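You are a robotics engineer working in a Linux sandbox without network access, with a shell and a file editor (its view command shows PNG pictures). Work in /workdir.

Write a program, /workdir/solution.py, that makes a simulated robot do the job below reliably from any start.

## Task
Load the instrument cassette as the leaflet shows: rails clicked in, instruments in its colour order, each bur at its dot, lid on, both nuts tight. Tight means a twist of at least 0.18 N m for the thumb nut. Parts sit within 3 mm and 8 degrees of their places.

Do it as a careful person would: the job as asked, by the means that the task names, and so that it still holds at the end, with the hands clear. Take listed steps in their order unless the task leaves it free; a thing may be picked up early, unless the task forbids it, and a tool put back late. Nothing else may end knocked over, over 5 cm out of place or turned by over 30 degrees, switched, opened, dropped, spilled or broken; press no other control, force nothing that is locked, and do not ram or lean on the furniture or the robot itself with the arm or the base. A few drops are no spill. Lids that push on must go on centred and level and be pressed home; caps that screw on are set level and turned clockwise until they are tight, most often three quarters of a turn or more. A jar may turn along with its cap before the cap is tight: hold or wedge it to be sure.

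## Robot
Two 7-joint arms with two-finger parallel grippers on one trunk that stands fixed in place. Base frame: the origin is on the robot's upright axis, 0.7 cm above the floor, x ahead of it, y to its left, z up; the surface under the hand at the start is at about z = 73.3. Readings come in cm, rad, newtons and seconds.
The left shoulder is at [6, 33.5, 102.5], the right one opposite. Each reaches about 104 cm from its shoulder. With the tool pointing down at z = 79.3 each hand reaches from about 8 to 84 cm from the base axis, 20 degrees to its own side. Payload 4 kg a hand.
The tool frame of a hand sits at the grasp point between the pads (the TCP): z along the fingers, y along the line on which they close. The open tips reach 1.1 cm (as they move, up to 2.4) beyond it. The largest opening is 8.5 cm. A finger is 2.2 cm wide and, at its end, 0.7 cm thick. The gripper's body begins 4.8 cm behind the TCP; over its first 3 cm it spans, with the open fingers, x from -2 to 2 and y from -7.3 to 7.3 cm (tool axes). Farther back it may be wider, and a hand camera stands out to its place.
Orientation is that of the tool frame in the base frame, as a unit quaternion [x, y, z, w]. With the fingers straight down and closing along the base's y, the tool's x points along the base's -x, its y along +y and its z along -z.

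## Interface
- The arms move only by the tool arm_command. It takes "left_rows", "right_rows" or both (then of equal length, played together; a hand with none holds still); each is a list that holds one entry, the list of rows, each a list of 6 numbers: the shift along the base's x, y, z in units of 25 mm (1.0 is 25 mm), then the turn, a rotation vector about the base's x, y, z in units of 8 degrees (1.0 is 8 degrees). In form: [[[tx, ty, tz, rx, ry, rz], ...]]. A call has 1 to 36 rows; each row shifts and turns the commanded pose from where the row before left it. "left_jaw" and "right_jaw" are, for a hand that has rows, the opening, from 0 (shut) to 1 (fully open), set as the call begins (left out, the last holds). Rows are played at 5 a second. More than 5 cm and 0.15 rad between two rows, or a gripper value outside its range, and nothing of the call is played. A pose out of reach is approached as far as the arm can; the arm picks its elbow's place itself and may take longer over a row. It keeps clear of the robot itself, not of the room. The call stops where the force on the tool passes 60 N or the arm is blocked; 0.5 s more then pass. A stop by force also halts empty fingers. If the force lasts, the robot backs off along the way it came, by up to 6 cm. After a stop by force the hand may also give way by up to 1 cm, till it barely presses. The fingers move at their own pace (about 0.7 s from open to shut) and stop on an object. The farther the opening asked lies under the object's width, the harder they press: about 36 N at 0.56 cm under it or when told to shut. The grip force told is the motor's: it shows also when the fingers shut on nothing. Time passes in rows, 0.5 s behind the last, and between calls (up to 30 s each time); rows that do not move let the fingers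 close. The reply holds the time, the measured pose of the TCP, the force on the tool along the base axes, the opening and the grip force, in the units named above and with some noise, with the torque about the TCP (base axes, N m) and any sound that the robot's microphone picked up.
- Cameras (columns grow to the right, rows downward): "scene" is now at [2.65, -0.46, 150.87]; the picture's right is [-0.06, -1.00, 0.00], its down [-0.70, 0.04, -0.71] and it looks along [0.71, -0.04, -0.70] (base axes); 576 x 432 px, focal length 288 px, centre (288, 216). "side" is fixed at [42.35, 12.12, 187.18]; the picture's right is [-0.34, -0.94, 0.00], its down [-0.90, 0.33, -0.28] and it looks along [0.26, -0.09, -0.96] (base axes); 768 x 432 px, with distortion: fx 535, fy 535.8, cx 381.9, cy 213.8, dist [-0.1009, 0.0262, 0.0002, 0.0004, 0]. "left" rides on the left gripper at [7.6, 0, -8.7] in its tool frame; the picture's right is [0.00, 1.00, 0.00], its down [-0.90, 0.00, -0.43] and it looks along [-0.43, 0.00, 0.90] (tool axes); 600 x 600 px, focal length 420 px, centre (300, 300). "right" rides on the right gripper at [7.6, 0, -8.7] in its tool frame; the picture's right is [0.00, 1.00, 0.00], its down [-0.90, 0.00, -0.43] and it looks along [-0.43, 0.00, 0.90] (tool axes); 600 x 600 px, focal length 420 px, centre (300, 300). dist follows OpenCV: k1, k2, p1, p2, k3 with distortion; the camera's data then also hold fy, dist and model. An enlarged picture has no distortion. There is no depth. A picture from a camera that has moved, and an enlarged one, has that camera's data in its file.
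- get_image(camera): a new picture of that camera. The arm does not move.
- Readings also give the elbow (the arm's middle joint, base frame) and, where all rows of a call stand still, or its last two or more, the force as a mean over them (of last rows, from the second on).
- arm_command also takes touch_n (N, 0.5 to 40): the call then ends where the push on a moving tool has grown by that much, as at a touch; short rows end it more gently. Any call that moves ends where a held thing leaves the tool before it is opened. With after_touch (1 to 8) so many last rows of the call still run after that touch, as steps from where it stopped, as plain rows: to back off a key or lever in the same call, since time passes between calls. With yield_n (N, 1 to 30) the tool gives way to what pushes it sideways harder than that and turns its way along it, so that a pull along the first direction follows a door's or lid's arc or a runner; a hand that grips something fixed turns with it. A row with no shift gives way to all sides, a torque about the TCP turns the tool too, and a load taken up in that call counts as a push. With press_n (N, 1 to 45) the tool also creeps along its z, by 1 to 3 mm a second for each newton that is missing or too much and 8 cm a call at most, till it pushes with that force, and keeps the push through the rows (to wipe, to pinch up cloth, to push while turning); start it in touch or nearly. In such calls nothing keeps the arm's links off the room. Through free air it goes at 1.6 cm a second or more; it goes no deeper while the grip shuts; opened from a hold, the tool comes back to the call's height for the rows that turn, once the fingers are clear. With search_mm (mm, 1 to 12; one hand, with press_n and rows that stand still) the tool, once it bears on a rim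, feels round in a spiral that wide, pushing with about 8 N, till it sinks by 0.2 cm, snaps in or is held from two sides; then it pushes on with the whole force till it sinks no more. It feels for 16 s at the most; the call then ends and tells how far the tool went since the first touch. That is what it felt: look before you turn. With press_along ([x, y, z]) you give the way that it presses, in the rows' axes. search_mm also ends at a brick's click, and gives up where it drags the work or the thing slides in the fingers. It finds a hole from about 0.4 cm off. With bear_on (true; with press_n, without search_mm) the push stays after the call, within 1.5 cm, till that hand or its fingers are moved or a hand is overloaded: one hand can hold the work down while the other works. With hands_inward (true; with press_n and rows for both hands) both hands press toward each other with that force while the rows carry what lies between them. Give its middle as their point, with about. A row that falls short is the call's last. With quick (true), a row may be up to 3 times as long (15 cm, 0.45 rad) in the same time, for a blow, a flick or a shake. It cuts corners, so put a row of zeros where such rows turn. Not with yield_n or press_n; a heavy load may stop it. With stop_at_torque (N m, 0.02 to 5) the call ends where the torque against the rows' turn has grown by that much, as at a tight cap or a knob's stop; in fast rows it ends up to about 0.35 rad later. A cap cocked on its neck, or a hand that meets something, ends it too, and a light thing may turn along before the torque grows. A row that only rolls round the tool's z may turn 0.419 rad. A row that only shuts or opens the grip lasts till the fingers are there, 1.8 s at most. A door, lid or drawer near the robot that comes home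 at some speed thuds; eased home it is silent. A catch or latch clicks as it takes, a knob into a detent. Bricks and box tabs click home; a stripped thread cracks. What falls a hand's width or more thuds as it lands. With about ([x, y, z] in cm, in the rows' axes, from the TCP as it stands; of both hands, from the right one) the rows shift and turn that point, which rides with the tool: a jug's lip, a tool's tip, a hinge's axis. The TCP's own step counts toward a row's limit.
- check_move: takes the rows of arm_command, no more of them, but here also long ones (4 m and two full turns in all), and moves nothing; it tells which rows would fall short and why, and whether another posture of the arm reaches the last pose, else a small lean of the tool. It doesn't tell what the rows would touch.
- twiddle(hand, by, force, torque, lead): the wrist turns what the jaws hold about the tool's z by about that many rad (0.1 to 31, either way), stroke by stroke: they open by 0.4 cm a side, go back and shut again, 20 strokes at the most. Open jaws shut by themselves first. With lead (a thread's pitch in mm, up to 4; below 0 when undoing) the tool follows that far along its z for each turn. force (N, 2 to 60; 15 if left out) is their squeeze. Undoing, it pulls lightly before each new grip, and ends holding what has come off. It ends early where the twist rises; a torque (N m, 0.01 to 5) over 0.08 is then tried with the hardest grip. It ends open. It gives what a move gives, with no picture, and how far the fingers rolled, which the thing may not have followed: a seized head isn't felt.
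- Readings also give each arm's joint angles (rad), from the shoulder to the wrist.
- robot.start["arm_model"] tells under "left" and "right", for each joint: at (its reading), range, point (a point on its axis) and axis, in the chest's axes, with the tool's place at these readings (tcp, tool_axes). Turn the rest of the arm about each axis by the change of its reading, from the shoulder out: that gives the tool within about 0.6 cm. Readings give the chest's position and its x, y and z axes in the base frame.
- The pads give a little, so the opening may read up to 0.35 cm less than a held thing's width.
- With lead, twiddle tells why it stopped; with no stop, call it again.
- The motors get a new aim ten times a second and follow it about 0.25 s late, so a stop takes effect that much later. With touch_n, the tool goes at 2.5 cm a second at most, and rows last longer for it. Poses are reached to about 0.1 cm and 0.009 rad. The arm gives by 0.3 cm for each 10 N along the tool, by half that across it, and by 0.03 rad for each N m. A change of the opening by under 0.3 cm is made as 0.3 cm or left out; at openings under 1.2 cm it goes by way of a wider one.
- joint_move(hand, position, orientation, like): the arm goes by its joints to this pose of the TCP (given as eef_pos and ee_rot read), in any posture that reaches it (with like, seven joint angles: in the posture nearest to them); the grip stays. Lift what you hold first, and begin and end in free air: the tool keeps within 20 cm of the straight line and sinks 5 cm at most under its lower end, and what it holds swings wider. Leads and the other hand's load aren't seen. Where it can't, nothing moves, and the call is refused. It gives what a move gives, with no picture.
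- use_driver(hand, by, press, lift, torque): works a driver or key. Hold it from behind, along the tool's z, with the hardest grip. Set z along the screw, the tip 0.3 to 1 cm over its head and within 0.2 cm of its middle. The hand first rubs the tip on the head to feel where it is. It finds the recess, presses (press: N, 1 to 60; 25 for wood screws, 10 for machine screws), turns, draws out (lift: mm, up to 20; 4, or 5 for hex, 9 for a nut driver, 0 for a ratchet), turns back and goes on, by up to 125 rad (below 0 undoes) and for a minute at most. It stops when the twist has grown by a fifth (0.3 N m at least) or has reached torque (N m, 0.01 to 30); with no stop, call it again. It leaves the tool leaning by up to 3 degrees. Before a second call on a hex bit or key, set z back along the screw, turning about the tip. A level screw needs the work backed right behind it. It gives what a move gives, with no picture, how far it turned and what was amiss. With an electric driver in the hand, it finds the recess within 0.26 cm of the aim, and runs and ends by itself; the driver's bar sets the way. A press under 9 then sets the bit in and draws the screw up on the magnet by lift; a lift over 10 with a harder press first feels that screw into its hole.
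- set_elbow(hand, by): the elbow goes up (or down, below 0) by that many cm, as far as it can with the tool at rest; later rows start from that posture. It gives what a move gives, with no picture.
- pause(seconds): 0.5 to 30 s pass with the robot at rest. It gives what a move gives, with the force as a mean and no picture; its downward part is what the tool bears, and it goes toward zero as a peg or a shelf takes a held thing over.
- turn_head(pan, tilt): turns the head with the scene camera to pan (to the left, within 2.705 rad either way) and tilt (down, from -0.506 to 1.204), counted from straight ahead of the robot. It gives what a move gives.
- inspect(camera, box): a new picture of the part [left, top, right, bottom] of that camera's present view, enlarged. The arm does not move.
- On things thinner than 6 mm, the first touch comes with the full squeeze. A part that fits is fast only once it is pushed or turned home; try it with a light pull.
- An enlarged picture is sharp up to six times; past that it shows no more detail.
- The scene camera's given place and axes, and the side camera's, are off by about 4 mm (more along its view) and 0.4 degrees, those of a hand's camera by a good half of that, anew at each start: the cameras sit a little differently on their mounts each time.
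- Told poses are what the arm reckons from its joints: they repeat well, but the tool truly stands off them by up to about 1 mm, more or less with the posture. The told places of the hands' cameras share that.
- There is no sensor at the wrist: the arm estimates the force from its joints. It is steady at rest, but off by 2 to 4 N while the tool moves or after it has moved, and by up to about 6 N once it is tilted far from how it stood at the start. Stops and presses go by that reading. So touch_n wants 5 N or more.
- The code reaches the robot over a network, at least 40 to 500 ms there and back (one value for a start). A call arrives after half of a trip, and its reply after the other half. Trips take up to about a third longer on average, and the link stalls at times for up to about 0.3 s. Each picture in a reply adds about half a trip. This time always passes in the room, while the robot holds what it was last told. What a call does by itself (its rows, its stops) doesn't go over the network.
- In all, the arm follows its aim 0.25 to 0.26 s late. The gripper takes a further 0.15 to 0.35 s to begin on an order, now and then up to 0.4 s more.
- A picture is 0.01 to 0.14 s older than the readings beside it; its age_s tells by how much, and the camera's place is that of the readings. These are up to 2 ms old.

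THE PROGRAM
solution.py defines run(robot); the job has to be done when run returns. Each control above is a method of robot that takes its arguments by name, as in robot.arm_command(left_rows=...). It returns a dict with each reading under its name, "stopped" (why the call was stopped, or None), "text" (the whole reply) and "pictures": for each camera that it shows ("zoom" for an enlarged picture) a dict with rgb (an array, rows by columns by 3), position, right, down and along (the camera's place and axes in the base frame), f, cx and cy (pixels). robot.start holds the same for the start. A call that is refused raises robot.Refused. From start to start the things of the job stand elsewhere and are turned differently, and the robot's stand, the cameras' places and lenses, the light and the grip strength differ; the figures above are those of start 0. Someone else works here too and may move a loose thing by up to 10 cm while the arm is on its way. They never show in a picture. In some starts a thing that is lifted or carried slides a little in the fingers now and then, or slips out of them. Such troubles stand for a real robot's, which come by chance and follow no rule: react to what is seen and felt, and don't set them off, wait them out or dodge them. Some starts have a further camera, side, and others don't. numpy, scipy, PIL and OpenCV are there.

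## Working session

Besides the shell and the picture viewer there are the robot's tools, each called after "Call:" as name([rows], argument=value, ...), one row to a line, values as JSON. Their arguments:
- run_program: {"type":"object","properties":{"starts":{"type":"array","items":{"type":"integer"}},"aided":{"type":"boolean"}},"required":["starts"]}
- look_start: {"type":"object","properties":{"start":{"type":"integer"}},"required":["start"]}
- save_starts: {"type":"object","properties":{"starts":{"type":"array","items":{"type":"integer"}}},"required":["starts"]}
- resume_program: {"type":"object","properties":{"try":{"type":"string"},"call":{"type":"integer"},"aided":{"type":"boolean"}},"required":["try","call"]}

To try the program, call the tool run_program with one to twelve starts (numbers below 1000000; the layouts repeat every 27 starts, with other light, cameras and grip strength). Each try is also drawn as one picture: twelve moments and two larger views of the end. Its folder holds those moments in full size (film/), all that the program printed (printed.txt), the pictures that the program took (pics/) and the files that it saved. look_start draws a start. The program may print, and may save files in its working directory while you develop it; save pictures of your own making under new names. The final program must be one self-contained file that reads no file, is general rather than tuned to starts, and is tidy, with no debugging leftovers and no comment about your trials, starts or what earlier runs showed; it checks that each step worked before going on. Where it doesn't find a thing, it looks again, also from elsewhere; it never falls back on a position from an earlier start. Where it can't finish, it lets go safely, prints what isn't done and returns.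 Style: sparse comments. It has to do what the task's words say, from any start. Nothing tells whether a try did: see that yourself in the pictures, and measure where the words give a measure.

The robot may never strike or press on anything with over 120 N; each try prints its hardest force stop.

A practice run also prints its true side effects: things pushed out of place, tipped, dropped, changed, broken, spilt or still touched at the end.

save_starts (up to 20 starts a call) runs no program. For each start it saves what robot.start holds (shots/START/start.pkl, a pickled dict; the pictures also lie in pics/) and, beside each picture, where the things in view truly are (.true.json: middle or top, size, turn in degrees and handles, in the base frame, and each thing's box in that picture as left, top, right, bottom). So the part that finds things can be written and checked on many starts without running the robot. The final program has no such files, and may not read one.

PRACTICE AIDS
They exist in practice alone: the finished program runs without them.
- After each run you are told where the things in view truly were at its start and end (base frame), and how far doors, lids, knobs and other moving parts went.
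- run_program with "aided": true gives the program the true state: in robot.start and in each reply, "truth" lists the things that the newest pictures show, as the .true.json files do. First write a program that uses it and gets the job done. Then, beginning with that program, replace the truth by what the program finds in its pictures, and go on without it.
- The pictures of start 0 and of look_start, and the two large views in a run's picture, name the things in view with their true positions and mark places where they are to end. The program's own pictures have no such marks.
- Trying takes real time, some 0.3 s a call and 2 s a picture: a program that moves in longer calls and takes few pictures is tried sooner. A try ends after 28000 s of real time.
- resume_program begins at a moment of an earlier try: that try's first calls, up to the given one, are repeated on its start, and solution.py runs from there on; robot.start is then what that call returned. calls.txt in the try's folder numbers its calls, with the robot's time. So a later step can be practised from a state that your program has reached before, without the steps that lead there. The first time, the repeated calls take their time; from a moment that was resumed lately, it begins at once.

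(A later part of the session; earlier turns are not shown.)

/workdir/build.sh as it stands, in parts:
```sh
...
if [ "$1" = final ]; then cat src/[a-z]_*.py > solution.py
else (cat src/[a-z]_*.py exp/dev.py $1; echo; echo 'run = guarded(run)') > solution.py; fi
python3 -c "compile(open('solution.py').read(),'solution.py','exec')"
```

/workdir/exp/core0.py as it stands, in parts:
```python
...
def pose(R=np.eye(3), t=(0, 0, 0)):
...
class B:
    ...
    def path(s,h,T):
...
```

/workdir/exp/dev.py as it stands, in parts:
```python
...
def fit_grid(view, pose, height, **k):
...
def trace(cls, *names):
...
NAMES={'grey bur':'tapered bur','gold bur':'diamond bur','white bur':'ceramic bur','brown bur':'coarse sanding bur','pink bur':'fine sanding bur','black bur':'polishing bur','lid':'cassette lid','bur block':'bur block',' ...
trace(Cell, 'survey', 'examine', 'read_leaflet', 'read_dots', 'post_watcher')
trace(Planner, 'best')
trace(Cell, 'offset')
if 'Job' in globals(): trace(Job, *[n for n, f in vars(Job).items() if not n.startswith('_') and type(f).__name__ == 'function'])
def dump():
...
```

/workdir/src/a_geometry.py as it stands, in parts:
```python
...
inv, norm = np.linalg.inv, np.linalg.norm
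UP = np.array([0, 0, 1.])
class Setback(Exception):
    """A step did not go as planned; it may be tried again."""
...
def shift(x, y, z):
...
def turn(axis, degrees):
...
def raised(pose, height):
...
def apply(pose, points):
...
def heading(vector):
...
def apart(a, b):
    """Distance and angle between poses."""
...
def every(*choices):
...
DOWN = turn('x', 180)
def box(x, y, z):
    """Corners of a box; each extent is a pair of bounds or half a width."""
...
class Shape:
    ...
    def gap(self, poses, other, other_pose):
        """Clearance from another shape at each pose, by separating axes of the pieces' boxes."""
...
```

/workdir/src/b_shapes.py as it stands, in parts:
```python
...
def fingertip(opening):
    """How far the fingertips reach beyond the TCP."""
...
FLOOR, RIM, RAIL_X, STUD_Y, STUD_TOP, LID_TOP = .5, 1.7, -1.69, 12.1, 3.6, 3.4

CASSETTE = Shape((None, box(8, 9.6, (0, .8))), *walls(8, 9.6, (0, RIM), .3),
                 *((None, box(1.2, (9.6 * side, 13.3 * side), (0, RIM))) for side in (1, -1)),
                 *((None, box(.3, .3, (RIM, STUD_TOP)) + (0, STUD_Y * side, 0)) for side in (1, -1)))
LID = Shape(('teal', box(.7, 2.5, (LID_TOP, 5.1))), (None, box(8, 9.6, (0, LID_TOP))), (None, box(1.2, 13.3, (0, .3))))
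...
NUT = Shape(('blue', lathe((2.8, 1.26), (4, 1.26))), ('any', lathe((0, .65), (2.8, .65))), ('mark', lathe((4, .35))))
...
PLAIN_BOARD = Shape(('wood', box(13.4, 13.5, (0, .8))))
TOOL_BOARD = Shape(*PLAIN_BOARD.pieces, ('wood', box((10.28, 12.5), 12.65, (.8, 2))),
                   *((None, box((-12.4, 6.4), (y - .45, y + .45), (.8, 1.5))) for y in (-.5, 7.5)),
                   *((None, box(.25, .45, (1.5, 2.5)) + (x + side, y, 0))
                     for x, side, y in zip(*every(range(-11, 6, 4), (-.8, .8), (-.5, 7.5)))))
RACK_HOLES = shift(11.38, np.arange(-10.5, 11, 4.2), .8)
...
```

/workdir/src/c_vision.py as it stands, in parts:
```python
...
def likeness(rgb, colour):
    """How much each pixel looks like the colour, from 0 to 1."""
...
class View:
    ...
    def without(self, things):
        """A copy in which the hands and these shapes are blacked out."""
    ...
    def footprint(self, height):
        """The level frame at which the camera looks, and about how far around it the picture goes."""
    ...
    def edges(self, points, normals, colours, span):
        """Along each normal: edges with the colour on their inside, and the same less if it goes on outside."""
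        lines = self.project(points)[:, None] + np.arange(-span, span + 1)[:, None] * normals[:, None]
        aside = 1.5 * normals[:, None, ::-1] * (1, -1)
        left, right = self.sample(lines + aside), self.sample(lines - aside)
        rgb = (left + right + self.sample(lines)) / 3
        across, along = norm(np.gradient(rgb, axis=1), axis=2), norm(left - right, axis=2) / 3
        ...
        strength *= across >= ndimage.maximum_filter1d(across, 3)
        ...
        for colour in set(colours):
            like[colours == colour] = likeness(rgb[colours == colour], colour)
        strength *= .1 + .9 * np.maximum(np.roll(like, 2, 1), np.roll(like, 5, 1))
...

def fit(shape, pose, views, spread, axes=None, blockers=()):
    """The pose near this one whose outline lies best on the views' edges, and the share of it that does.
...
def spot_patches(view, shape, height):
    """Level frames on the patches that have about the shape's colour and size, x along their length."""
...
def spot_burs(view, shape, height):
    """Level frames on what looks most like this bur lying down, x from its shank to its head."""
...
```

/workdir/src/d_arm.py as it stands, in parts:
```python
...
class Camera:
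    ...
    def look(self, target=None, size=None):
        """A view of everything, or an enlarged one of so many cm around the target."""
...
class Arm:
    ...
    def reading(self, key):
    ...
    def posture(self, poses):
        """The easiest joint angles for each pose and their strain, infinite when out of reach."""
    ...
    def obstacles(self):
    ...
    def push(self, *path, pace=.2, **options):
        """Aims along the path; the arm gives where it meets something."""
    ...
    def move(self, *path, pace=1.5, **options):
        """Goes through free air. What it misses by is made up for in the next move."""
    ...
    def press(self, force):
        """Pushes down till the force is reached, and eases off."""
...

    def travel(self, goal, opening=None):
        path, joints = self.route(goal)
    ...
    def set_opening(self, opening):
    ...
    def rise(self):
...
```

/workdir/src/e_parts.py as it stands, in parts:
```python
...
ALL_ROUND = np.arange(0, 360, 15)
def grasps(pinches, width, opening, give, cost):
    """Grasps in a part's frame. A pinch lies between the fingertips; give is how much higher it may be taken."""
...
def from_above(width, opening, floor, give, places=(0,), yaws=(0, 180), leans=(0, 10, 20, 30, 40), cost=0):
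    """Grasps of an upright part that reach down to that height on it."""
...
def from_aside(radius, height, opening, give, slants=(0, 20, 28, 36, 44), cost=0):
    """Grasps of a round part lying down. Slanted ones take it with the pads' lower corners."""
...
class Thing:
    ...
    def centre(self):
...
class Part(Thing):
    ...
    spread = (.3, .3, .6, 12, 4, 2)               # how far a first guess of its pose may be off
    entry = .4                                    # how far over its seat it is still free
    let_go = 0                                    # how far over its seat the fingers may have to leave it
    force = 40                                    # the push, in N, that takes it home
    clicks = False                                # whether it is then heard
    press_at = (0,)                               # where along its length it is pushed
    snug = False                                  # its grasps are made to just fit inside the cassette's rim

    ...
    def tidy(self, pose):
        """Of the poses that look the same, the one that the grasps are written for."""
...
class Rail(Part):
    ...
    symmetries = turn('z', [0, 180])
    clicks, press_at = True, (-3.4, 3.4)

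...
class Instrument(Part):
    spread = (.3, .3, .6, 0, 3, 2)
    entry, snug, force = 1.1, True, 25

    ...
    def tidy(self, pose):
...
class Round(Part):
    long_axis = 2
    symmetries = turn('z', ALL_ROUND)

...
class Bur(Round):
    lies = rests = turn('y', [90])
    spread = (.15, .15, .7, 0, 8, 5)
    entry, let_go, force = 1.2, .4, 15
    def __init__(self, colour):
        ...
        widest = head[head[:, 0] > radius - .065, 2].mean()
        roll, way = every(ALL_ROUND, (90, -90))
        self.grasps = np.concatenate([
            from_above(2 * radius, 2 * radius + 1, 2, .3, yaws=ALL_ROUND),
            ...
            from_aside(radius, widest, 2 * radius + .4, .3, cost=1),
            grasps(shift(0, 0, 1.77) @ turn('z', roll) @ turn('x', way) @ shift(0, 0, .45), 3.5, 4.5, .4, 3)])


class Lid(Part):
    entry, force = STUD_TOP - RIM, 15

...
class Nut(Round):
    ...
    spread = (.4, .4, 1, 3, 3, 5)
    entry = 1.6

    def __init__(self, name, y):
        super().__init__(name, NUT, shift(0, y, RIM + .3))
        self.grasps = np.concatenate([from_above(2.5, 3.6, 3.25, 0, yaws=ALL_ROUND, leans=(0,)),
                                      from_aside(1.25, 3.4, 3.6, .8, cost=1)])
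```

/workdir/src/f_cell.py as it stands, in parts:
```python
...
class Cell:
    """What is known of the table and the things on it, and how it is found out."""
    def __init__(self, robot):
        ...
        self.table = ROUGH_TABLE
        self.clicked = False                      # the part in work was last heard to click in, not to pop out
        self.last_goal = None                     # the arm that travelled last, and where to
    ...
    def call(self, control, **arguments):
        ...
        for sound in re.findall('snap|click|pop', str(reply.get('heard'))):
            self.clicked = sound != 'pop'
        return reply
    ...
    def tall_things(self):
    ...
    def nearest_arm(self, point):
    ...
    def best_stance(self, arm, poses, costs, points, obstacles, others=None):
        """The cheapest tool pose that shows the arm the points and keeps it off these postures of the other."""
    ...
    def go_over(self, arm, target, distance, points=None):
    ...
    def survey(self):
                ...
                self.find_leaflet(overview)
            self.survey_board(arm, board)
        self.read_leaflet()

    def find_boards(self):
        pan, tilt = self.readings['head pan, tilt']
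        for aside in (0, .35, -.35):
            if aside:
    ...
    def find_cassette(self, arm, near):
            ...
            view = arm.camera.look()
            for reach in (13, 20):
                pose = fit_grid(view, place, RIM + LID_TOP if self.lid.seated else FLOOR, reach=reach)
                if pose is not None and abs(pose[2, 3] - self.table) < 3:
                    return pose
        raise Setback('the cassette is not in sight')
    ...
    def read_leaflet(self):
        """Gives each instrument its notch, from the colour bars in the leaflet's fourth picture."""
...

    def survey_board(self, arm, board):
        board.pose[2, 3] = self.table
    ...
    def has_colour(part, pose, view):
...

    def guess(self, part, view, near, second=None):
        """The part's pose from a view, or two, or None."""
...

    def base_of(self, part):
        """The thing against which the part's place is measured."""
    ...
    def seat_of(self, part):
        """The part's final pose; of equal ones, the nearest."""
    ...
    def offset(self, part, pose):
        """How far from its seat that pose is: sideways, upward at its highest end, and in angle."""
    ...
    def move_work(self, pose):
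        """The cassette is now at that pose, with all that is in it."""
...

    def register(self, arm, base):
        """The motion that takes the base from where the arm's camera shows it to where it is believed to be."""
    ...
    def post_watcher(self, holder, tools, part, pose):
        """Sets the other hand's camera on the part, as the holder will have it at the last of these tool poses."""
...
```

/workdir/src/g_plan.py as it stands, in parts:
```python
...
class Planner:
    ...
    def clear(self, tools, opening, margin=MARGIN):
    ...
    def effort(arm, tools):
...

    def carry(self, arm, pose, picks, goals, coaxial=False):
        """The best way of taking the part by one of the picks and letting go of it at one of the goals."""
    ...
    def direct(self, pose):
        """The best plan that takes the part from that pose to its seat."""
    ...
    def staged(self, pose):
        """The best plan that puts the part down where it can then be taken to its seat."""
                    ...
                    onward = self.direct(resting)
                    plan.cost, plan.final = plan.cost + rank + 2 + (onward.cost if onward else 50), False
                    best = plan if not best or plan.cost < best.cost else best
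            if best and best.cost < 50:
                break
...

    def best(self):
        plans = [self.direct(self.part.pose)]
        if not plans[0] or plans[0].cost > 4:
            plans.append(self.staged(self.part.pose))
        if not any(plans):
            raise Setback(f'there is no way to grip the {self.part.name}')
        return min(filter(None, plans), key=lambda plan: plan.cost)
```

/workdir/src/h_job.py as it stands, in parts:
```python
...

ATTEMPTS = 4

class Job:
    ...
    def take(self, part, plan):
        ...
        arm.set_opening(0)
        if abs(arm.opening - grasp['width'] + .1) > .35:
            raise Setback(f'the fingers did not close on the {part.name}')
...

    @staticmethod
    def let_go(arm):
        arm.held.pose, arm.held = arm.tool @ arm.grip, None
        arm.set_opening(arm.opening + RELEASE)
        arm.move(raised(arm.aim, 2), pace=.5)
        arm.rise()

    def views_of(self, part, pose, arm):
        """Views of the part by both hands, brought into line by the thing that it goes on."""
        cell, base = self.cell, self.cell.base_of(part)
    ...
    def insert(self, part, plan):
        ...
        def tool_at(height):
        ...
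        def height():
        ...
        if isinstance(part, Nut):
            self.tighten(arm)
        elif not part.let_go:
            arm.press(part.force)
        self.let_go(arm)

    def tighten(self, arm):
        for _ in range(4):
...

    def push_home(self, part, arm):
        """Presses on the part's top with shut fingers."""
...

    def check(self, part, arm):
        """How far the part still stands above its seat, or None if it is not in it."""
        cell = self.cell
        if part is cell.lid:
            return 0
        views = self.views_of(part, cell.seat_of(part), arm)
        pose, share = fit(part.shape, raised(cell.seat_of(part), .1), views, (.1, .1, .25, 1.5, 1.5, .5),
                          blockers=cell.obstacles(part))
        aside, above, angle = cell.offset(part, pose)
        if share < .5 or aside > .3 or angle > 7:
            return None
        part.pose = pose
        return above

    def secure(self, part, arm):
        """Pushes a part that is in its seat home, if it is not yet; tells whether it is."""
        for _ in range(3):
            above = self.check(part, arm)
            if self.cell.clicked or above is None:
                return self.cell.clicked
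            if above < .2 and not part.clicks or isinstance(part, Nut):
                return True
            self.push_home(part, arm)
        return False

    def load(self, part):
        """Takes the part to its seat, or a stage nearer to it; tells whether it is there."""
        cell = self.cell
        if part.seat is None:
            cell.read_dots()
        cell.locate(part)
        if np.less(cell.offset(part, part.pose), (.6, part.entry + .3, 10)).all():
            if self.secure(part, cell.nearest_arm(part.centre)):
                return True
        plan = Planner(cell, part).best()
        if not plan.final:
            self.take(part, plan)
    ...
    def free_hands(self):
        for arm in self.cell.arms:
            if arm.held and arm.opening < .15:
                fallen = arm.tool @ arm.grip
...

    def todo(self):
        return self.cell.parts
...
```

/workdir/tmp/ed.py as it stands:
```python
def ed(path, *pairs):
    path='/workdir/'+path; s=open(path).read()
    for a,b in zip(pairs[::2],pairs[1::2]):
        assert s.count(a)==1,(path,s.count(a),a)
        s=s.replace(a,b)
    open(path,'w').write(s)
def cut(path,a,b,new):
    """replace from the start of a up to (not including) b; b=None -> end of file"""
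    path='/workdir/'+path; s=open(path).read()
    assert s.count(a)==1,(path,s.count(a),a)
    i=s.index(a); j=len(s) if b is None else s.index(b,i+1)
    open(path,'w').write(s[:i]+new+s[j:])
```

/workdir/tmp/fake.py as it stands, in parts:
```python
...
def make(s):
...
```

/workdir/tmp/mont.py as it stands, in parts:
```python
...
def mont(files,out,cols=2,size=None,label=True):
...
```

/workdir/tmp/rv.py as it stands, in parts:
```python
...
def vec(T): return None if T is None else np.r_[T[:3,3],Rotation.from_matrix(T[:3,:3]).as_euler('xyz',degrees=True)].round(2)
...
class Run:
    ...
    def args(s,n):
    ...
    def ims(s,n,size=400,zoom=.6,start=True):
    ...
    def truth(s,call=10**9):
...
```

```bash
cd /workdir && python3 - <<'EOF'
import sys; sys.path.insert(0,'tmp')
from ed import *
ed('src/e_parts.py','''        roll, way = every(ALL_ROUND, (90, -90))
''','''        roll, way, slide = every(ALL_ROUND, (90, -90), (0, -.5, .5))
        by_its_ends = shift(0, 0, 1.77) @ turn('z', roll) @ turn('x', way) @ shift(slide, 0, .4)
''','''            grasps(shift(0, 0, 1.77) @ turn('z', roll) @ turn('x', way) @ shift(0, 0, .45), 3.5, 4.5, .4, 3)])
''','''            from_aside(.15, .55, 1.25, .06, slants=(0, 8, 20), cost=2),
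            grasps(by_its_ends, 3.5, 4.3, .3, 3 + abs(slide))])
''','''    snug = False   ''','''    rolls = False                                 # whether a fingertip can roll it out of a corner
    snug = False   ''','''    entry, snug, force = 1.1, True, 25''','''    entry, force, snug, rolls = 1.1, 25, True, True''',
'''    long_axis = 2
''','''    long_axis, rolls = 2, True
''')
ed('src/g_plan.py','''                    plan.cost, plan.final = plan.cost + rank + 2 + (onward.cost if onward else 50), False
''','''                    plan.cost += rank + 2 + (onward.cost if onward else 50 - 5 * self.prospects(resting))
                    plan.final = False
''','best.cost < 50','best.cost < 30','''    def carry(self''','''    def prospects(self, pose):
        """How well the part can be taken at that pose: up to 1 for each kind of grasp."""
        picks = np.concatenate([self.picks(arm, pose) for arm in self.cell.arms])
        return sum(1 / (1 + picks['cost'][picks['width'] == width].min()) for width in np.unique(picks['width']))

    def carry(self''')
cut('src/g_plan.py','    def best(self):',None,'''    def best(self):
        plans = [self.direct(self.part.pose)]
        if not plans[0] or plans[0].cost > 4:
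            plans.append(self.staged(self.part.pose))
        return min(filter(None, plans), key=lambda plan: plan.cost, default=None)

    def stroke(self):
        """The arm, and the two ends of a stroke of its shut fingers, that rolls the part toward the open."""
        part, options = self.part, []
        radius = part.shape.halves[0, 1]
        top = shift(*apply(part.pose, part.shape.centres)[0] + radius * UP) @ turn('z', heading(part.pose[:3, part.long_axis]))
        lead, along, yaw, lean = every(np.arange(-.3, .5, .1), (0, -.4, .4), (0, 180), (0, -15, 15, -30, 30, -40, 40))
        for arm, way in itertools.product(self.cell.arms, (1, -1)):
            def rolled(pose, distance):
                return top @ shift(0, way * distance, 0) @ inv(top) @ pose

            distance = lead + .6
            starts = (top @ shift(along, -way * lead, 0) @ turn('z', yaw) @ turn('y', lean) @ DOWN
                      @ shift(-.8 * np.sign(lean), 0, -fingertip(0)))
            ends = rolled(starts, 2 * distance)
            costs = self.effort(arm, starts) + abs(along) + abs(lean) / 30 - 2 * distance
            costs[~(self.clear(starts, 0, .03) & self.clear(ends, 0, .03))] = np.inf
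            track = rolled(raised(part.pose, .4), np.array([.5, 1, 1.5, 2]))
            free = np.cumprod(np.min([part.shape.gap(track, *obstacle) for obstacle in self.obstacles], axis=0) > -.1)
            costs -= free.sum() + 3 * max(clear and self.prospects(raised(pose, -.4)) for clear, pose in zip(free, track))
            options.append((costs.min(), arm, starts[costs.argmin()], ends[costs.argmin()]))
        cost, *stroke = min(options, key=lambda option: option[0])
        if not part.rolls or abs(part.pose[2, part.long_axis]) > .7 or np.isinf(cost):
            raise Setback(f'there is no way to grip the {part.name}')
        return stroke
''')
ed('src/h_job.py','''        if abs(arm.opening - grasp['width'] + .1) > .35:''','''        if abs(arm.opening - grasp['width'] + .1) > .35 or arm.opening < EMPTY:''',
'arm.opening < .15','arm.opening < EMPTY','ATTEMPTS = 4','''ATTEMPTS = 7
EMPTY = .1                                        # the opening of fingers that hold nothing
TIGHT = .18                                       # N m''',
'''        plan = Planner(cell, part).best()
        if not plan.final:''','''        planner = Planner(cell, part)
        plan = planner.best()
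        if plan is None:
            self.roll(*planner.stroke())
            return False
        if not plan.final:''',
'''    def views_of(self''','''    @staticmethod
    def roll(arm, start, end):
        arm.travel(raised(start, 1), 0)
        arm.push(raised(start, -.3))
        arm.push(raised(end, -.3))
        arm.move(raised(end, .5), pace=.2)
        arm.rise()

    def views_of(self''',
'''            self.tighten(arm)
        elif not part.let_go:
            arm.press(part.force)
        self.let_go(arm)
''','''            arm.push(tool_at(height() - .2))
            arm.push(arm.aim @ turn('z', 60), pace=1)
        elif not part.let_go:
            arm.press(part.force)
        self.let_go(arm)
''')
EOF
python3 - <<'EOF'
import pickle
for s in (3,6,13):
    L=pickle.load(open(f'/workdir/runs/012_start{s}/log.pkl','rb'))
    print([(l[0],l[4]['left_joint angles'][6]) for i,l in enumerate(L[:-1]) if 'twiddle' in (l[1],L[i+1][1])])
EOF
```

```text
[(59, 0.339), (60, 2.806), (61, 2.794), (62, 0.648), (91, -0.569), (92, 2.747), (93, 2.742), (94, 1.782)]
[(59, -0.372), (60, 2.868), (61, 2.871), (62, 1.459), (90, 2.136), (91, 2.815), (92, 2.812), (93, 1.45)]
[(60, -1.963), (61, 2.747), (62, 2.756), (63, 0.272), (91, 1.997), (92, 2.805), (93, 2.812), (94, 1.417)]
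```

```bash
cd /workdir && cat > tmp/sum.py <<'EOF'
# one line per start: per part: seconds, events
import sys,re,glob
for d in sorted(glob.glob(f'/workdir/runs/{sys.argv[1]}*'),key=lambda d:int(d.split('start')[1])):
    out=[];cur=None;t=0;t0=0;ev=[]
    def flush():
        if cur: out.append(f"{cur}:{t-t0}[{' '.join(ev)}]")
    last=''
    for l in open(d+'/out.txt'):
        m=re.match(r' *#(\d+) (\d+)s',l)
        if m: t=int(m[2]); n=m[1]
        m=re.match(r' *> load (.*)',l)
        if m:
            w=m[1].split(); nm=w[0][:3]+(w[1][0].upper() if len(w)>1 else '')
            if nm!=cur: flush();cur=nm;t0=t;ev=[]
        m=re.search(r'heard: (\w+)',l)
        if m: ev.append({'snap':'*'}.get(m[1],m[1]))
        m=re.match(r' *< check (\S+)',l)
        if m: ev.append(m[1].replace('0.','.'))
        m=re.match(r' *< twist (\S+)',l)
        if m: ev.append('tw'+m[1].replace('0.','.'))
        m=re.match(r' *> (put_down|push_home|roll|set_aside|search|tighten)\b',l)
        if m: ev.append(m[1][:4].upper().strip('_'))
        if '!! Setback' in l and '!! Setback' not in last: ev.append(f'!#{n}'+re.sub(r'the |stopped in row.*?: ','',l.split('Setback')[1])[:34].rstrip()+'!')
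        if 'Traceback' in l: ev.append('CRASH')
        last=l
    flush(); print('==',d.split('/')[-1],t,' '.join(out))
EOF
python3 tmp/sum.py 011
```

```text
== 011_start1 1449 rigR:49[* .02] lefR:53[* .16] burB:72[!#90 held thing left tool; commanded p! .02] oraI:45[.05] purI:40[.05] greI:41[.02] yelI:39[.04] redI:40[.01] greB:31[!#269 there is no way to grip grey bur! !#275 there is no way to grip grey bur! !#281 there is no way to grip grey bur! !#287 there is no way to grip grey bur!] golB:365[!#337 gold bur is not in sight! !#385 gold bur is not in sight! !#431 gold bur is not in sight! !#477 gold bur is not in sight!] whiB:145[PUT !#528 white bur is no longer where it w! !#538 white bur is no longer where it w! !#548 white bur is no longer where it w!] broB:44[.04] pinB:345[!#624 pink bur is not in sight! !#671 pink bur is not in sight! !#712 pink bur is not in sight! !#753 pink bur is not in sight!] blaB:41[.04] lid:67[!#789 fingers met something on way to l! !#799 fingers met something on way to l! !#809 fingers met something on way to l! !#819 fingers met something on way to l!]
== 011_start7 1688 rigR:112[PUT PUT * .08] lefR:120[!#83 left arm does not reach there! PUT !#96 left arm does not reach there! SET PUT PUT * .28] burB:47[-.01] oraI:47[.03] purI:40[.05] greI:41[.07] yelI:39[.03] redI:41[.02] greB:44[-.05] golB:45[!#351 there is no way to grip gold bur! !#357 there is no way to grip gold bur! !#369 fingers did not close on gold bur! !#376 there is no way to grip gold bur!] whiB:449[!#444 white bur is not in sight! !#514 white bur is not in sight! !#579 white bur is not in sight! !#643 white bur is not in sight!] broB:75[PUT -.05] pinB:79[PUT -.04] blaB:408[!#792 black bur is not in sight! !#836 black bur is not in sight! !#895 black bur is not in sight!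 !#951 black bur is not in sight!] lid:69[!#959 fingers met something on way to l! !#969 fingers met something on way to l! !#979 fingers met something on way to l! !#989 fingers met something on way to l!]
== 011_start9 798 rigR:55[* .39] lefR:73[PUT * .01] burB:48[-.02] oraI:39[.11] purI:38[.06] greI:50[.03] yelI:41[.02] redI:42[.08] greB:35[!#268 there is no way to grip grey bur! !#274 there is no way to grip grey bur! !#280 there is no way to grip grey bur! !#286 there is no way to grip grey bur!] golB:90[!#296 fingers met something on way to g! !#308 fingers met something on way to g! !#320 fingers met something on way to g! !#332 fingers met something on way to g!] whiB:74[.01] broB:37[-.03] pinB:33[!#415 there is no way to grip pink bur! !#421 there is no way to grip pink bur! !#427 there is no way to grip pink bur! !#433 there is no way to grip pink bur!] blaB:64[PUT -.05] lid:48[!#479 right arm does not reach there! !#485 right arm does not reach there! !#490 right arm does not reach there! !#495 right arm does not reach there!]
```

```bash
cd /workdir && sed -n '900,1010p' runs/011_start1/out.txt | grep 'fit.* white' | sed 's/  */ /g' | awk -F, '$NF+0>0.4' | cut -c1-100 | head -20; cat > tmp/a7.py <<'EOF'
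exec(open('/workdir/tmp/rv.py').read())
R=Run('011_start1'); ims=[]
for n,f in enumerate(R.F):
    if 500<f['call']<545 and 'shape' in f and f['shape'][0][0]=='white' and (f['spread'][2]==.03 or len(f['views'])==2 and f['out'][1]>.6): ims+=R.ims(n,400,.8,False); print(n,f['out'][1])
mont(ims[:8],'/workdir/tmp/m.png',4)
EOF
python3 tmp/a7.py
```

```text
 ~fit362 white [V234,V235] [<81.44 11.70 74.43 |178.1 88.0 91.9>,0.49]
 ~fit363 white [V234,V235] [<81.81 5.68 74.54 |-0.3 88.7 90.3>,0.51]
 ~fit364 white [V234,V235] [<81.51 4.15 74.34 |-0.4 82.2 90.4>,0.53]
 ~fit365 white [V234,V235] [<81.50 10.61 74.34 |-0.2 85.9 -89.8>,0.45]
 ~fit366 white [V236] [<76.85 -26.58 74.54 |0.1 88.8 -60.1>,0.91]
 ~fit367 white [V236] [<76.15 -26.85 74.73 |-1.9 89.1 -73.1>,0.59]
 ~fit368 white [V236] [<76.82 -31.22 73.81 |1.6 88.1 88.4>,0.51]
 ~fit369 white [V236] [<75.68 -26.25 74.83 |-177.2 85.7 154.7>,0.48]
 ~fit370 white [V237] [<76.80 -26.17 73.44 |177.0 88.3 115.5>,0.92]
 ~fit371 white [V237] [<76.34 -24.42 74.95 |-1.3 89.2 -81.2>,0.57]
 ~fit372 white [V237] [<76.24 -29.88 75.17 |-2.0 89.6 84.5>,0.47]
 ~fit373 white [V237] [<76.32 -27.90 75.07 |-179.7 88.6 89.7>,0.44]
 ~fit374 white [V237,V238] [<77.01 -26.04 73.70 |-0.6 88.5 -66.9>,0.86]
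 ~fit375 white [V237,V238] [<76.52 -24.64 73.95 |179.2 85.9 98.3>,0.62]
 ~fit378 white [V239] [<77.11 -26.02 73.70 |0.0 88.5 -68.2>,0.83]
 ~fit379 white [V240] [<44.29 2.11 73.92 |1.6 89.1 -84.1>,0.95]
 ~fit381 white [V240] [<44.83 -3.26 74.80 |-0.4 89.2 97.9>,0.52]
 ~fit383 white [V240,V241] [<44.30 2.07 73.46 |1.5 82.4 -84.0>,0.87]
 ~fit385 white [V240,V241] [<45.01 -3.24 73.63 |-2.0 83.7 99.5>,0.45]
 ~fit387 white [V242] [<44.33 2.08 73.47 |0.0 82.4 -85.5>,0.49]
374 0.8581651
375 0.6199675
378 0.8316105
383 0.874957
387 0.48860928
393 0.8817199
397 0.51606077
```

View /workdir/tmp/m.png

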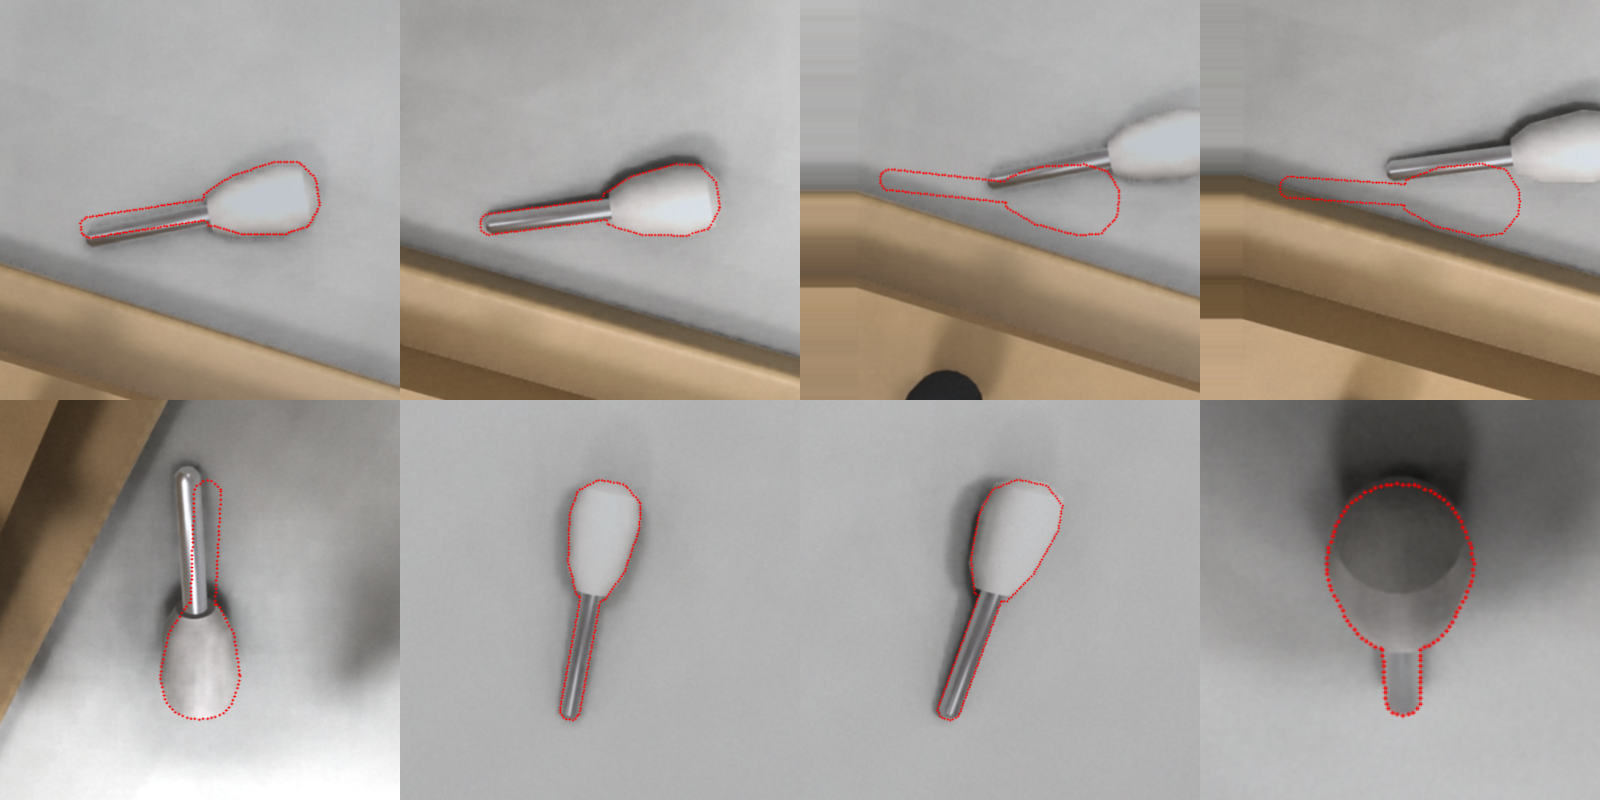

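```bash
cd /workdir && python3 - <<'EOF'
import sys; sys.path.insert(0,'tmp')
from ed import *
ed('src/c_vision.py','''likeness(rgb[colours == colour], colour)''','''likeness(rgb[colours == colour], 'steel' if colour in ('grey', 'white') else colour)''')
EOF
cat > tmp/a7.py <<'EOF'
exec(open('/workdir/tmp/rv.py').read())
R=Run('011_start1'); ims=[]
for n in (374,387,375):
    a=R.args(n); print(vec(a['pose']))
    for _ in range(4): t=time.time();X,q=fit(**a); print(n,vec(Round.tidy(None,X)),round(q,2),round(time.time()-t,1))
R=Run('011_start7')
for n in (325,339):
    a=R.args(n); ims+=R.ims(n,400,.8,False)
    for _ in range(3): X,q=fit(**a); print(n,vec(Round.tidy(None,X)),round(q,2))
mont(ims[:8],'/workdir/tmp/m.png',4)
from truth import truth
from collections import defaultdict
D=defaultdict(list)
for s in range(27):
    for t in truth(s):
        if t['name'].endswith(' bur') and t['tilt']>5: D[t['name']].append(t['tilt'])
for k,v in D.items(): print(k,sorted(v))
EOF
python3 tmp/a7.py
```

```text
[ 76.93 -26.09  74.4   67.5   90.     0.  ]
374 [ 77.04 -26.06  73.72 180.    89.89 112.86] 0.91 0.1
374 [ 76.91 -26.11  73.46   0.    85.23 -64.68] 0.94 0.1
374 [ 77.01 -26.04  73.71  -0.    88.83 -66.45] 0.9 0.1
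374 [ 76.91 -26.13  73.42  -0.    84.3  -64.33] 0.93 0.1
[ 44.3    2.07  73.46  -0.    82.4  -85.61]
387 [ 44.34   2.01  73.46   0.    82.4  -85.55] 0.97 0.0
387 [ 44.34   1.98  73.47   0.    82.4  -85.45] 0.96 0.0
387 [ 44.34   1.98  73.48   0.    82.4  -85.64] 0.97 0.0
387 [ 44.34   1.99  73.48  -0.    82.4  -85.57] 0.97 0.0
[ 76.4  -24.64  74.4   82.5   90.     0.  ]
375 [ 76.41 -24.53  74.99  -0.    87.06 -84.29] 0.59 0.1
375 [  76.29  -24.6    73.33 -180.     84.44   95.24] 0.67 0.1
375 [ 76.4  -24.68  75.15 180.    88.32  95.52] 0.62 0.1
375 [  76.27  -24.46   73.15 -180.     87.67   95.56] 0.68 0.1
325 [ 80.68 -43.12  75.15   0.    88.92 161.77] 0.9
325 [ 80.68 -43.12  75.17  -0.    89.7  161.97] 0.9
325 [ 80.69 -43.12  75.18  -0.    89.51 161.87] 0.89
339 [  80.74  -43.1    75.27 -180.     89.87  -17.93] 0.84
339 [ 80.74 -43.11  75.27 180.    89.7  -18.05] 0.84
339 [ 80.74 -43.11  75.29 180.    89.53 -18.16] 0.84
ceramic bur [83, 83, 83, 83, 83, 83, 83, 83, 83, 83, 83, 83, 83, 83, 83, 83, 83, 83, 83, 83, 83, 83]
diamond bur [90, 90, 90, 90, 90, 90, 90, 90, 90, 90, 90, 90, 90, 90, 90, 90, 90, 90, 90, 90, 90, 90, 102, 102]
polishing bur [90, 90, 90, 90, 90, 90, 90, 90, 90, 90, 90, 90, 90, 90, 90, 90, 90, 90, 90, 90]
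tapered bur [93, 93, 93, 93, 93, 93, 93, 93, 93, 93, 93, 93, 93, 93, 93, 93, 101, 111]
coarse sanding bur [90, 90, 90, 90, 90, 90, 90, 90, 90, 90, 90, 90, 90, 90, 90, 90, 99, 100]
fine sanding bur [90, 90, 90, 90, 90, 90, 90, 90, 90, 90, 90, 90, 90, 90, 90, 90, 90, 90, 90, 101, 102]
```

View /workdir/tmp/m.png

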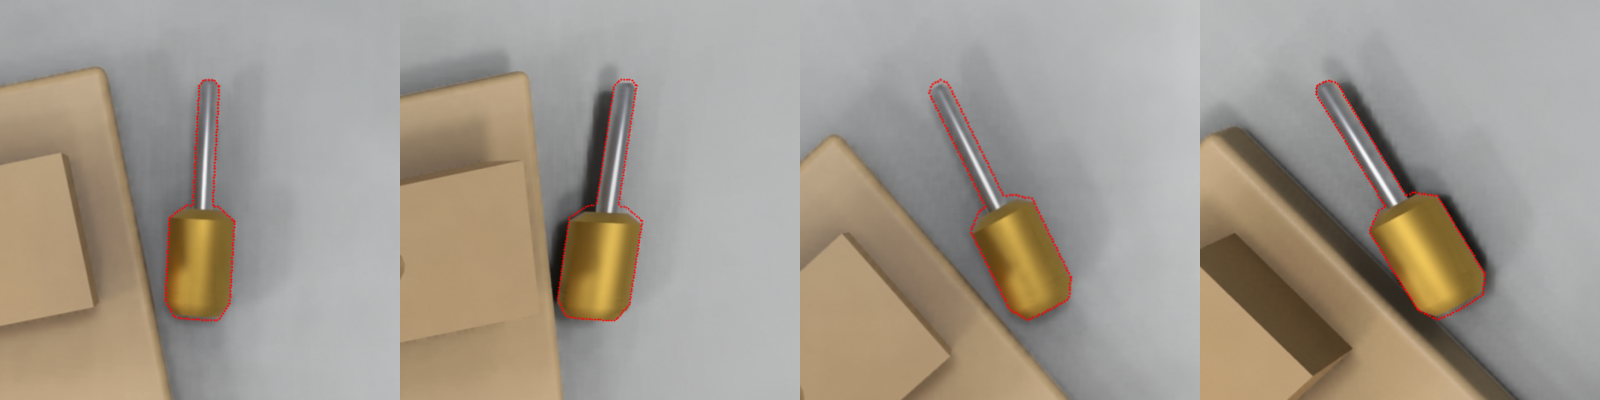

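```bash
cd /workdir && python3 - <<'EOF'
import sys; sys.path.insert(0,'tmp')
from ed import *
ed('src/b_shapes.py',"('wood', box((10.28","('mark', box((10.28")
ed('src/e_parts.py',"    lies = rests = turn('y', [90])\n","    lies, rests = turn('y', [83, 92, 103]), turn('y', [90])\n",
"    clicks = False                                # whether it is then heard\n","    locks = False                                 # whether it must be heard or felt to be fast\n",
"clicks, press_at = True","locks, press_at = True","    entry = 1.6\n","    entry, let_go, locks = 1.6, .4, True\n",
"    entry = .4   ","    likeness = .6                                 # the share of its outline that a picture must show\n    entry = .4   ",
"    spread = (.15, .15, .7, 0, 8, 5)","    spread, likeness = (.15, .15, .7, 0, 5, 5), .72",
"from_above(2.5, 3.6, 3.25, 0,","from_above(2.5, 3.6, 3, 0,")
ed('src/e_parts.py',"    likeness = .6                                 #","    least_share = .6                              #","spread, likeness =","spread, least_share =")
ed('src/f_cell.py',"self.clicked = False                      # the part in work was last heard to click in, not to pop out","self.fast = False                         # the part in work was heard to click in, or felt to be tight",
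"self.clicked = sound","self.fast = sound")
cut('src/f_cell.py','    def survey_board(','    @staticmethod\n    def has_colour','''    def survey_board(self, board):
        """Measures the board, and looks on and around it for the parts whose places are not known."""
        arm = self.arms[self.boards.index(board)]
        board.pose[2, 3] = self.table
        self.go_over(arm, board.centre, 38, apply(board.pose, box(16, 16, 0)))
        view = arm.camera.look()
        board.pose = max((fit(board.shape, board.pose, [view], (off, off, .05, 0, 0, 2 * off)) for off in (.5, 1, 1, 4, 4)),
                         key=lambda result: result[1])[0]
        for part in self.parts:
            if part.pose is None and part not in self.burs:
                pose = self.guess(part, [view], board.centre)[0]
                if pose is not None and apart(pose, board.pose)[0] < 30:
                    part.pose = pose
        if board.shape is TOOL_BOARD:
            views = [arm.camera.look(place, 24) for place in apply(board.pose, [(10, 8, 1), (10, -8, 1)])]
            board.pose = fit(TOOL_BOARD, board.pose, views, (.15, .15, .02, 0, 0, .4))[0]
            for part in self.burs:
                if part.pose is None:
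                    part.pose = max((self.guess(part, [view], board.centre) for view in views), key=lambda found: found[1])[0]

    def starts(self, part, view):
        """Rough poses at which the view may show the part, each with its spread, its axes and what hides it."""
        shape, others = part.shape, [other for other in self.parts if other is not part and other.pose is not None]
        if part.pose is not None and part.seat is not None and self.offset(part, part.pose)[0] < 1:
            yield raised(self.seat_of(part), .4), (.2, .2, .4, *[10 / shape.radius] * 3), None, self.obstacles(part)
        if isinstance(part, Bur):
            clutter = [(other.shape, other.pose) for other in others if other not in self.burs] + self.tall_things()
            if part.colour in ('grey', 'white') and norm(view.footprint(self.table)[0][:3, 3] - self.cassette.centre) > 10:
                clutter.append((CASSETTE, self.cassette.pose))
            spots = spot_burs(view.without(clutter), shape, self.table + 1.1)
            for hole in self.boards[1].pose @ RACK_HOLES:
                if self.has_colour(part, hole, view):
                    yield hole, (.2, .2, .1, 1, 1, 0), None, [(TOOL_BOARD, self.boards[1].pose)]
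        else:
            spots = spot_patches(view, shape, self.table + shape.centres[0, 2] + 1)
            spots = [spot for spot in spots if all(other.shape is not shape or norm(other.centre[:2] - spot[:2, 3]) > 2
                                                   for other in others)]
        for spot, lying in itertools.product(spots, part.lies):
            yield spot @ lying @ shift(*-(shape.centres[0] if shape is NUT else shape.middle)), part.spread, spot, ()

''')
cut('src/f_cell.py','    def guess(','    def base_of','''    def guess(self, part, views, near):
        """The part's pose from one view or two, or None, and how good a find it is."""
        view, best, most = views[0], None, 0
        if part is self.lid:
            for spot in spot_patches(view, LID, self.table + 5):
                start = raised(spot, -4.6) @ turn('z', -90 if spot[1, 0] > 0 else 90)
                pose = fit_grid(view, start, LID_TOP)
                if pose is not None and apart(pose, start)[0] < 3:
                    return pose, 1
            return best, most
        for start, *hints in [*self.starts(part, view)] * len(views):
            pose, share = fit(part.shape, start, views, *hints)
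            merit = share - .003 * norm(apply(start, [part.shape.middle]) - near)
            if share > part.least_share and merit > most and (part not in self.burs or self.has_colour(part, pose, view)):
                best, most = part.tidy(pose), merit
        return best, most

    def examine(self, part):
        """Measures the part, about where it is believed to be, from two places of a camera."""
        arm, size = self.nearest_arm(part.centre), 2 * part.shape.radius + 4
        corners = apply(part.pose, part.shape.points[::5])
        self.go_over(arm, part.centre, max(22, 1.1 * size), corners)
        view = arm.camera.look(part.centre, size)
        pose = self.guess(part, [view], part.centre)[0]
        if pose is None:
            part.pose = self.guess(part, [arm.camera.look(part.centre, size + 20)], part.centre)[0]
            return False
        part.pose = pose
        if part is not self.lid:
            angle, length = every(ALL_ROUND, (11, 8))
            steps = turn('z', heading(pose[:3, part.long_axis]) + angle)[:, :3, 0] * length[:, None]
            costs = abs(np.cos(np.radians(angle))) * 1.5 - length / 5
            arm.travel(self.best_stance(arm, shift(*steps.T) @ arm.aim, costs, apply(raised(pose, .3), part.shape.points[::5]),
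                                        self.obstacles(part)))
            part.pose = self.guess(part, [view, arm.camera.look(part.centre, size)], part.centre)[0]
        return part.pose is not None

    def locate(self, part):
        board = self.boards[part in (self.block, *self.instruments, *self.burs)]
        near = board.centre if part.pose is None else part.centre
        for _ in range(3):
            if part.pose is not None and self.examine(part):
                return
        part.pose = None
        if norm(near - board.centre) < 22:
            self.survey_board(board)
        if part.pose is None or not self.examine(part):
            self.search(part, near)

    def search(self, part, near):
        middle = np.mean([board.centre for board in self.boards], axis=0)
        places = middle + np.transpose(every((-22, -4, 14), np.arange(-50, 51, 20), 0))
        for place in [near, *sorted(places, key=lambda place: norm(place - near))]:
            arm = self.nearest_arm(place)
            self.go_over(arm, place, 32, place + box(10, 10, 0))
            part.pose = self.guess(part, [arm.camera.look(place, 26 + 2 * part.shape.radius)], place)[0]
            if part.pose is not None and self.examine(part):
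                return
        raise Setback(f'the {part.name} is not in sight')

''')
ed('src/f_cell.py','self.survey_board(arm, board)','self.survey_board(board)')
ed('src/h_job.py','''            arm.push(tool_at(height() - .2))
            arm.push(arm.aim @ turn('z', 60), pace=1)
''','''            arm.twiddle(3)
''')
cut('src/h_job.py','    def tighten(','    def push_home','''    def tighten(self, part, arm):
        """Runs the nut down till the twist rises, then measures the twist that it holds."""
        place = shift(*part.centre[:2], self.cell.seat_of(part)[2, 3])
        grasps = part.grasps[:len(ALL_ROUND)]
        tools, opening = place @ grasps['pose'], grasps[0]['opening']
        tool = tools[np.argmin(Planner.effort(arm, tools) + .1 * abs(arm.posture(tools)[0][:, 6]))]
        for _ in range(6):
            arm.travel(tool, opening)
            if arm.twiddle(20):
                break
        arm.travel(tool, opening)
        self.cell.fast = self.twist(arm) > TIGHT
        arm.set_opening(opening)
        arm.rise()

    def twist(self, arm):
        """The mean torque against turning on with shut fingers, less what is read with open ones."""
        torques = []
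        for step in range(13):
            if step == 6:
                arm.set_opening(0)
            arm.push(arm.aim @ turn('z', 2), pace=.1)
            torques.append(arm.reading('ft_torque')[2])
        return np.mean(torques[7:]) - np.mean(torques[:6])

''')
cut('src/h_job.py','    def check(','    def load(','''    def check(self, part, arm):
        """How far the part still stands above its seat, or None if it is not in it."""
        cell, seat = self.cell, self.cell.seat_of(part)
        if part is cell.lid:
            cell.go_over(arm, part.centre, 28, apply(seat, LID.points))
            pose = fit_grid(arm.camera.look(part.centre, 28), seat, LID_TOP)
            share = pose is not None
        else:
            pose, share = fit(part.shape, raised(seat, .1), self.views_of(part, seat, arm), (.1, .1, .25, 1.5, 1.5, .5),
                              blockers=cell.obstacles(part))
        if share < .5:
            return None
        aside, above, angle = cell.offset(part, pose)
        if aside > part.leeway + .1 or angle > 7:
            return None
        part.pose = pose
        return above

    def secure(self, part, arm):
        """Takes a part that is in its seat home, if it is not yet; tells whether it is."""
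        for _ in range(4):
            above = self.check(part, arm)
            if isinstance(part, Rail) and self.cell.fast:
                return True
            if above is None:
                return False
            if above < part.leeway and (self.cell.fast or not part.locks):
                return True
            (self.tighten if isinstance(part, Nut) else self.push_home)(part, arm)
        return False

''')
ed('src/e_parts.py',"    force = 40   ","    leeway = .2                                   # how far over its seat it may seem to be when it is home\n    force = 40   ",
"    entry, force = STUD_TOP - RIM, 15","    entry, leeway, force = STUD_TOP - RIM, .4, 15")
cut('src/h_job.py','    def todo(',None,'''    def persist(self, what, step, *arguments):
        """Repeats the step till it tells of success, and sorts things out after each setback."""
        cell, doubt = self.cell, False
        for arm in cell.arms:
            arm.shunned.clear()
        for _ in range(ATTEMPTS):
            try:
                if doubt:
                    self.free_hands()
                    cell.follow_cassette()
                    doubt = False
                if step(*arguments):
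                    return
            except self.troubles as trouble:
                print(f'{what}: {trouble}'[:90])
                doubt, (arm, goal) = True, cell.last_goal
                arm.shunned.append(goal)
        raise Setback(f'no success with the {what}')

    def review(self):
        """Looks over the loose contents before they are covered."""
        cell, arm = self.cell, self.cell.arms[1]
        cell.go_over(arm, cell.cassette.centre, 28, apply(cell.cassette.pose, CASSETTE.points))
        cell.post_watcher(arm, np.array([arm.aim] * 2), cell.block, raised(cell.block.pose, 2))
        for part in (cell.block, *cell.instruments, *cell.burs):
            above = self.check(part, arm)
            part.seated = above is not None and above < 1.5 * part.leeway
            part.pose = cell.seat_of(part)
        return True

    def load_all(self, parts):
        for part in parts:
            if not part.seated:
                self.cell.fast = False
                self.persist(part.name, self.load, part)
                part.seated, part.pose = True, self.cell.seat_of(part)

    def work(self):
        cell = self.cell
        self.persist('survey', cell.survey)
        contents = [*cell.rails, cell.block, *cell.instruments, *cell.burs]
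        self.load_all(contents)
        self.persist('review', self.review)
        self.load_all([*contents, cell.lid, *cell.nuts])

    def withdraw(self):
        self.free_hands()
        for arm in self.cell.arms:
            arm.travel(arm.home)
        return True


def run(robot):
    job = Job(robot)
    for stage in (job.work, lambda: job.persist('withdrawal', job.withdraw)):
        try:
            stage()
        except Setback as trouble:
            print(f'Gave up: {trouble}.')
    missing = [part.name for part in job.cell.parts if not part.seated]
    print(f'Not done: {", ".join(missing)}.' if missing else 'The cassette is loaded and closed.')
''')
ed('src/f_cell.py','''        self.read_leaflet()

''','''        self.read_leaflet()
        self.surveyed = True
        return True

''','''        self.fast = False ''','''        self.surveyed = False
        self.fast = False ''','''    def register(self''','''    def follow_cassette(self):
        if self.surveyed:
            self.move_work(self.find_cassette(self.nearest_arm(self.cassette.centre), self.cassette.pose))

    def register(self''','''            for reach in (13, 20):
                pose = fit_grid(view, place, RIM + LID_TOP if self.lid.seated else FLOOR, reach=reach)
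                if pose is not None and abs(pose[2, 3] - self.table) < 3:
''','''            for reach, height in itertools.product((13, 20), (FLOOR, RIM + LID_TOP)[:1 + self.surveyed]):
                pose = fit_grid(view, place, height, reach=reach)
                if pose is not None and abs(pose[2, 3] - self.table) < (.6 if self.surveyed else 3):
''')
ed('src/d_arm.py','''    def travel(self''','''    def twiddle(self, radians):
        """Turns a nut clockwise along its thread; tells whether it came to a stop."""
        reply = self.cell.call('twiddle', hand=self.name, by=radians, lead=THREAD_PITCH, torque=1.4 * TIGHT, force=25)
        self.aim = self.tool
        return bool(reply['stopped'])

    def travel(self''')
ed('src/h_job.py','TIGHT = .18                                       # N m\n','')
ed('src/b_shapes.py','\nCASSETTE = ','THREAD_PITCH, TIGHT = 1, .18                      # of the nuts, in mm and N m\n\nCASSETTE = ')
ed('exp/dev.py',"'post_watcher')","'post_watcher', 'search', 'survey_board')","trace(Planner, 'best')","trace(Planner, 'best', 'stroke')",
"if not n.startswith('_') and type(f).__name__ == 'function'])","if not n.startswith('_') and n not in ('persist', 'load_all', 'work') and type(f).__name__ == 'function'])")
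ed('src/h_job.py','''    @staticmethod
    def roll(arm''','''    def roll(self, arm''')
EOF
cat > exp/full.py <<'EOF'

_persist = Job.persist
def persist(s, what, step, *a):
    try: _persist(s, what, step, *a)
    except Setback:
        if 'bur' not in what.split()[-1]: raise
        s.free_hands(); s.cell.burs.remove(a[0]); print('SKIPPED', what); a[0].pose = s.cell.cassette.pose @ a[0].seat
Job.persist = persist
_search = Cell.search; SEARCHED = []
def search(s, part, near):
    if SEARCHED.count(part) >= 1: raise Setback('no second search')
    try: _search(s, part, near)
    except Setback: SEARCHED.append(part); raise
Cell.search = search
EOF
./build.sh exp/full.py && cat > tmp/f2.py <<'EOF'
__name__='x'
exec(open('/workdir/tmp/fake.py').read())
np.random.seed(1)
for s in range(27):
    c=make(s);out=[];t0=time.time()
    for p in c.parts:
        o=''
        if p in c.burs: p.pose=raised(p.pose,max(0,-p.shape.gap(p.pose[None],PLAIN_BOARD,c.boards[1].pose)[0]))
        for _ in range(6 if p in c.rails+c.burs else 0):
            pl=Planner(c,p);d=pl.best()
            if d is None:
                try: a,u,v=pl.stroke(); p.pose=shift(*(v-u)[:3,3]/2)@p.pose; o+='r'
                except Setback: o+='X'; break
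            elif d.final: o+='.';break
            else: p.pose=raised(d.goal,-.05); o+='s' if d.grasp['width']<.4 else 'e' if d.grasp['width']>3 else 'p'
        if o: out.append(o)
        p.pose=c.cassette.pose@p.seat
    print(s,*[f'{o:6}' for o in out],round(time.time()-t0))
EOF
timeout 550 python3 tmp/f2.py
```

```text
0 .      .      .      p.     s.     .      .      s.     4
1 .      .      rs.    .      s.     .      .      .      5
2 e.     .      rp.    s.     .      .      .      s.     7
3 .      pe.    p.     .      .      s.     .      .      7
4 e.     .      p.     p.     .      s.     .      .      6
5 e.     .      s.     .      p.     .      .      r.     5
6 e.     .      .      p.     s.     .      p.     .      5
7 e.     e.     .      p.     .      s.     s.     .      5
8 e.     .      .      p.     .      rs.    rp.    .      7
9 e.     .      p.     p.     .      .      .      .      4
10 e.     .      .      s.     .      .      p.     .      5
11 pe.    .      .      .      p.     .      .      s.     7
12 e.     .      s.     p.     .      .      p.     .      6
13 e.     .      .      e.     p.     r.     e.     .      6
14 pe.    .      .      p.     r.     p.     .      .      7
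15 .      .      s.     p.     .      .      .      rre.   6
16 pe.    pe.    p.     .      s.     .      .      .      9
17 e.     .      s.     .      p.     s.     rp.    s.     8
18 pe.    .      .      p.     .      p.     p.     .      8
19 e.     .      s.     p.     e.     p.     .      p.     10
20 pe.    pe.    .      rp.    s.     e.     s.     .      17
21 e.     .      .      s.     .      .      .      s.     5
22 e.     pe.    .      s.     .      s.     s.     .      10
23 e.     pe.    .      .      .      s.     p.     s.     10
24 e.     .      .      p.     r.     s.     s.     p.     9
25 pe.    .      .      p.     .      s.     e.     .      10
26 pe.    e.     s.     s.     .      .      .      .      11
```

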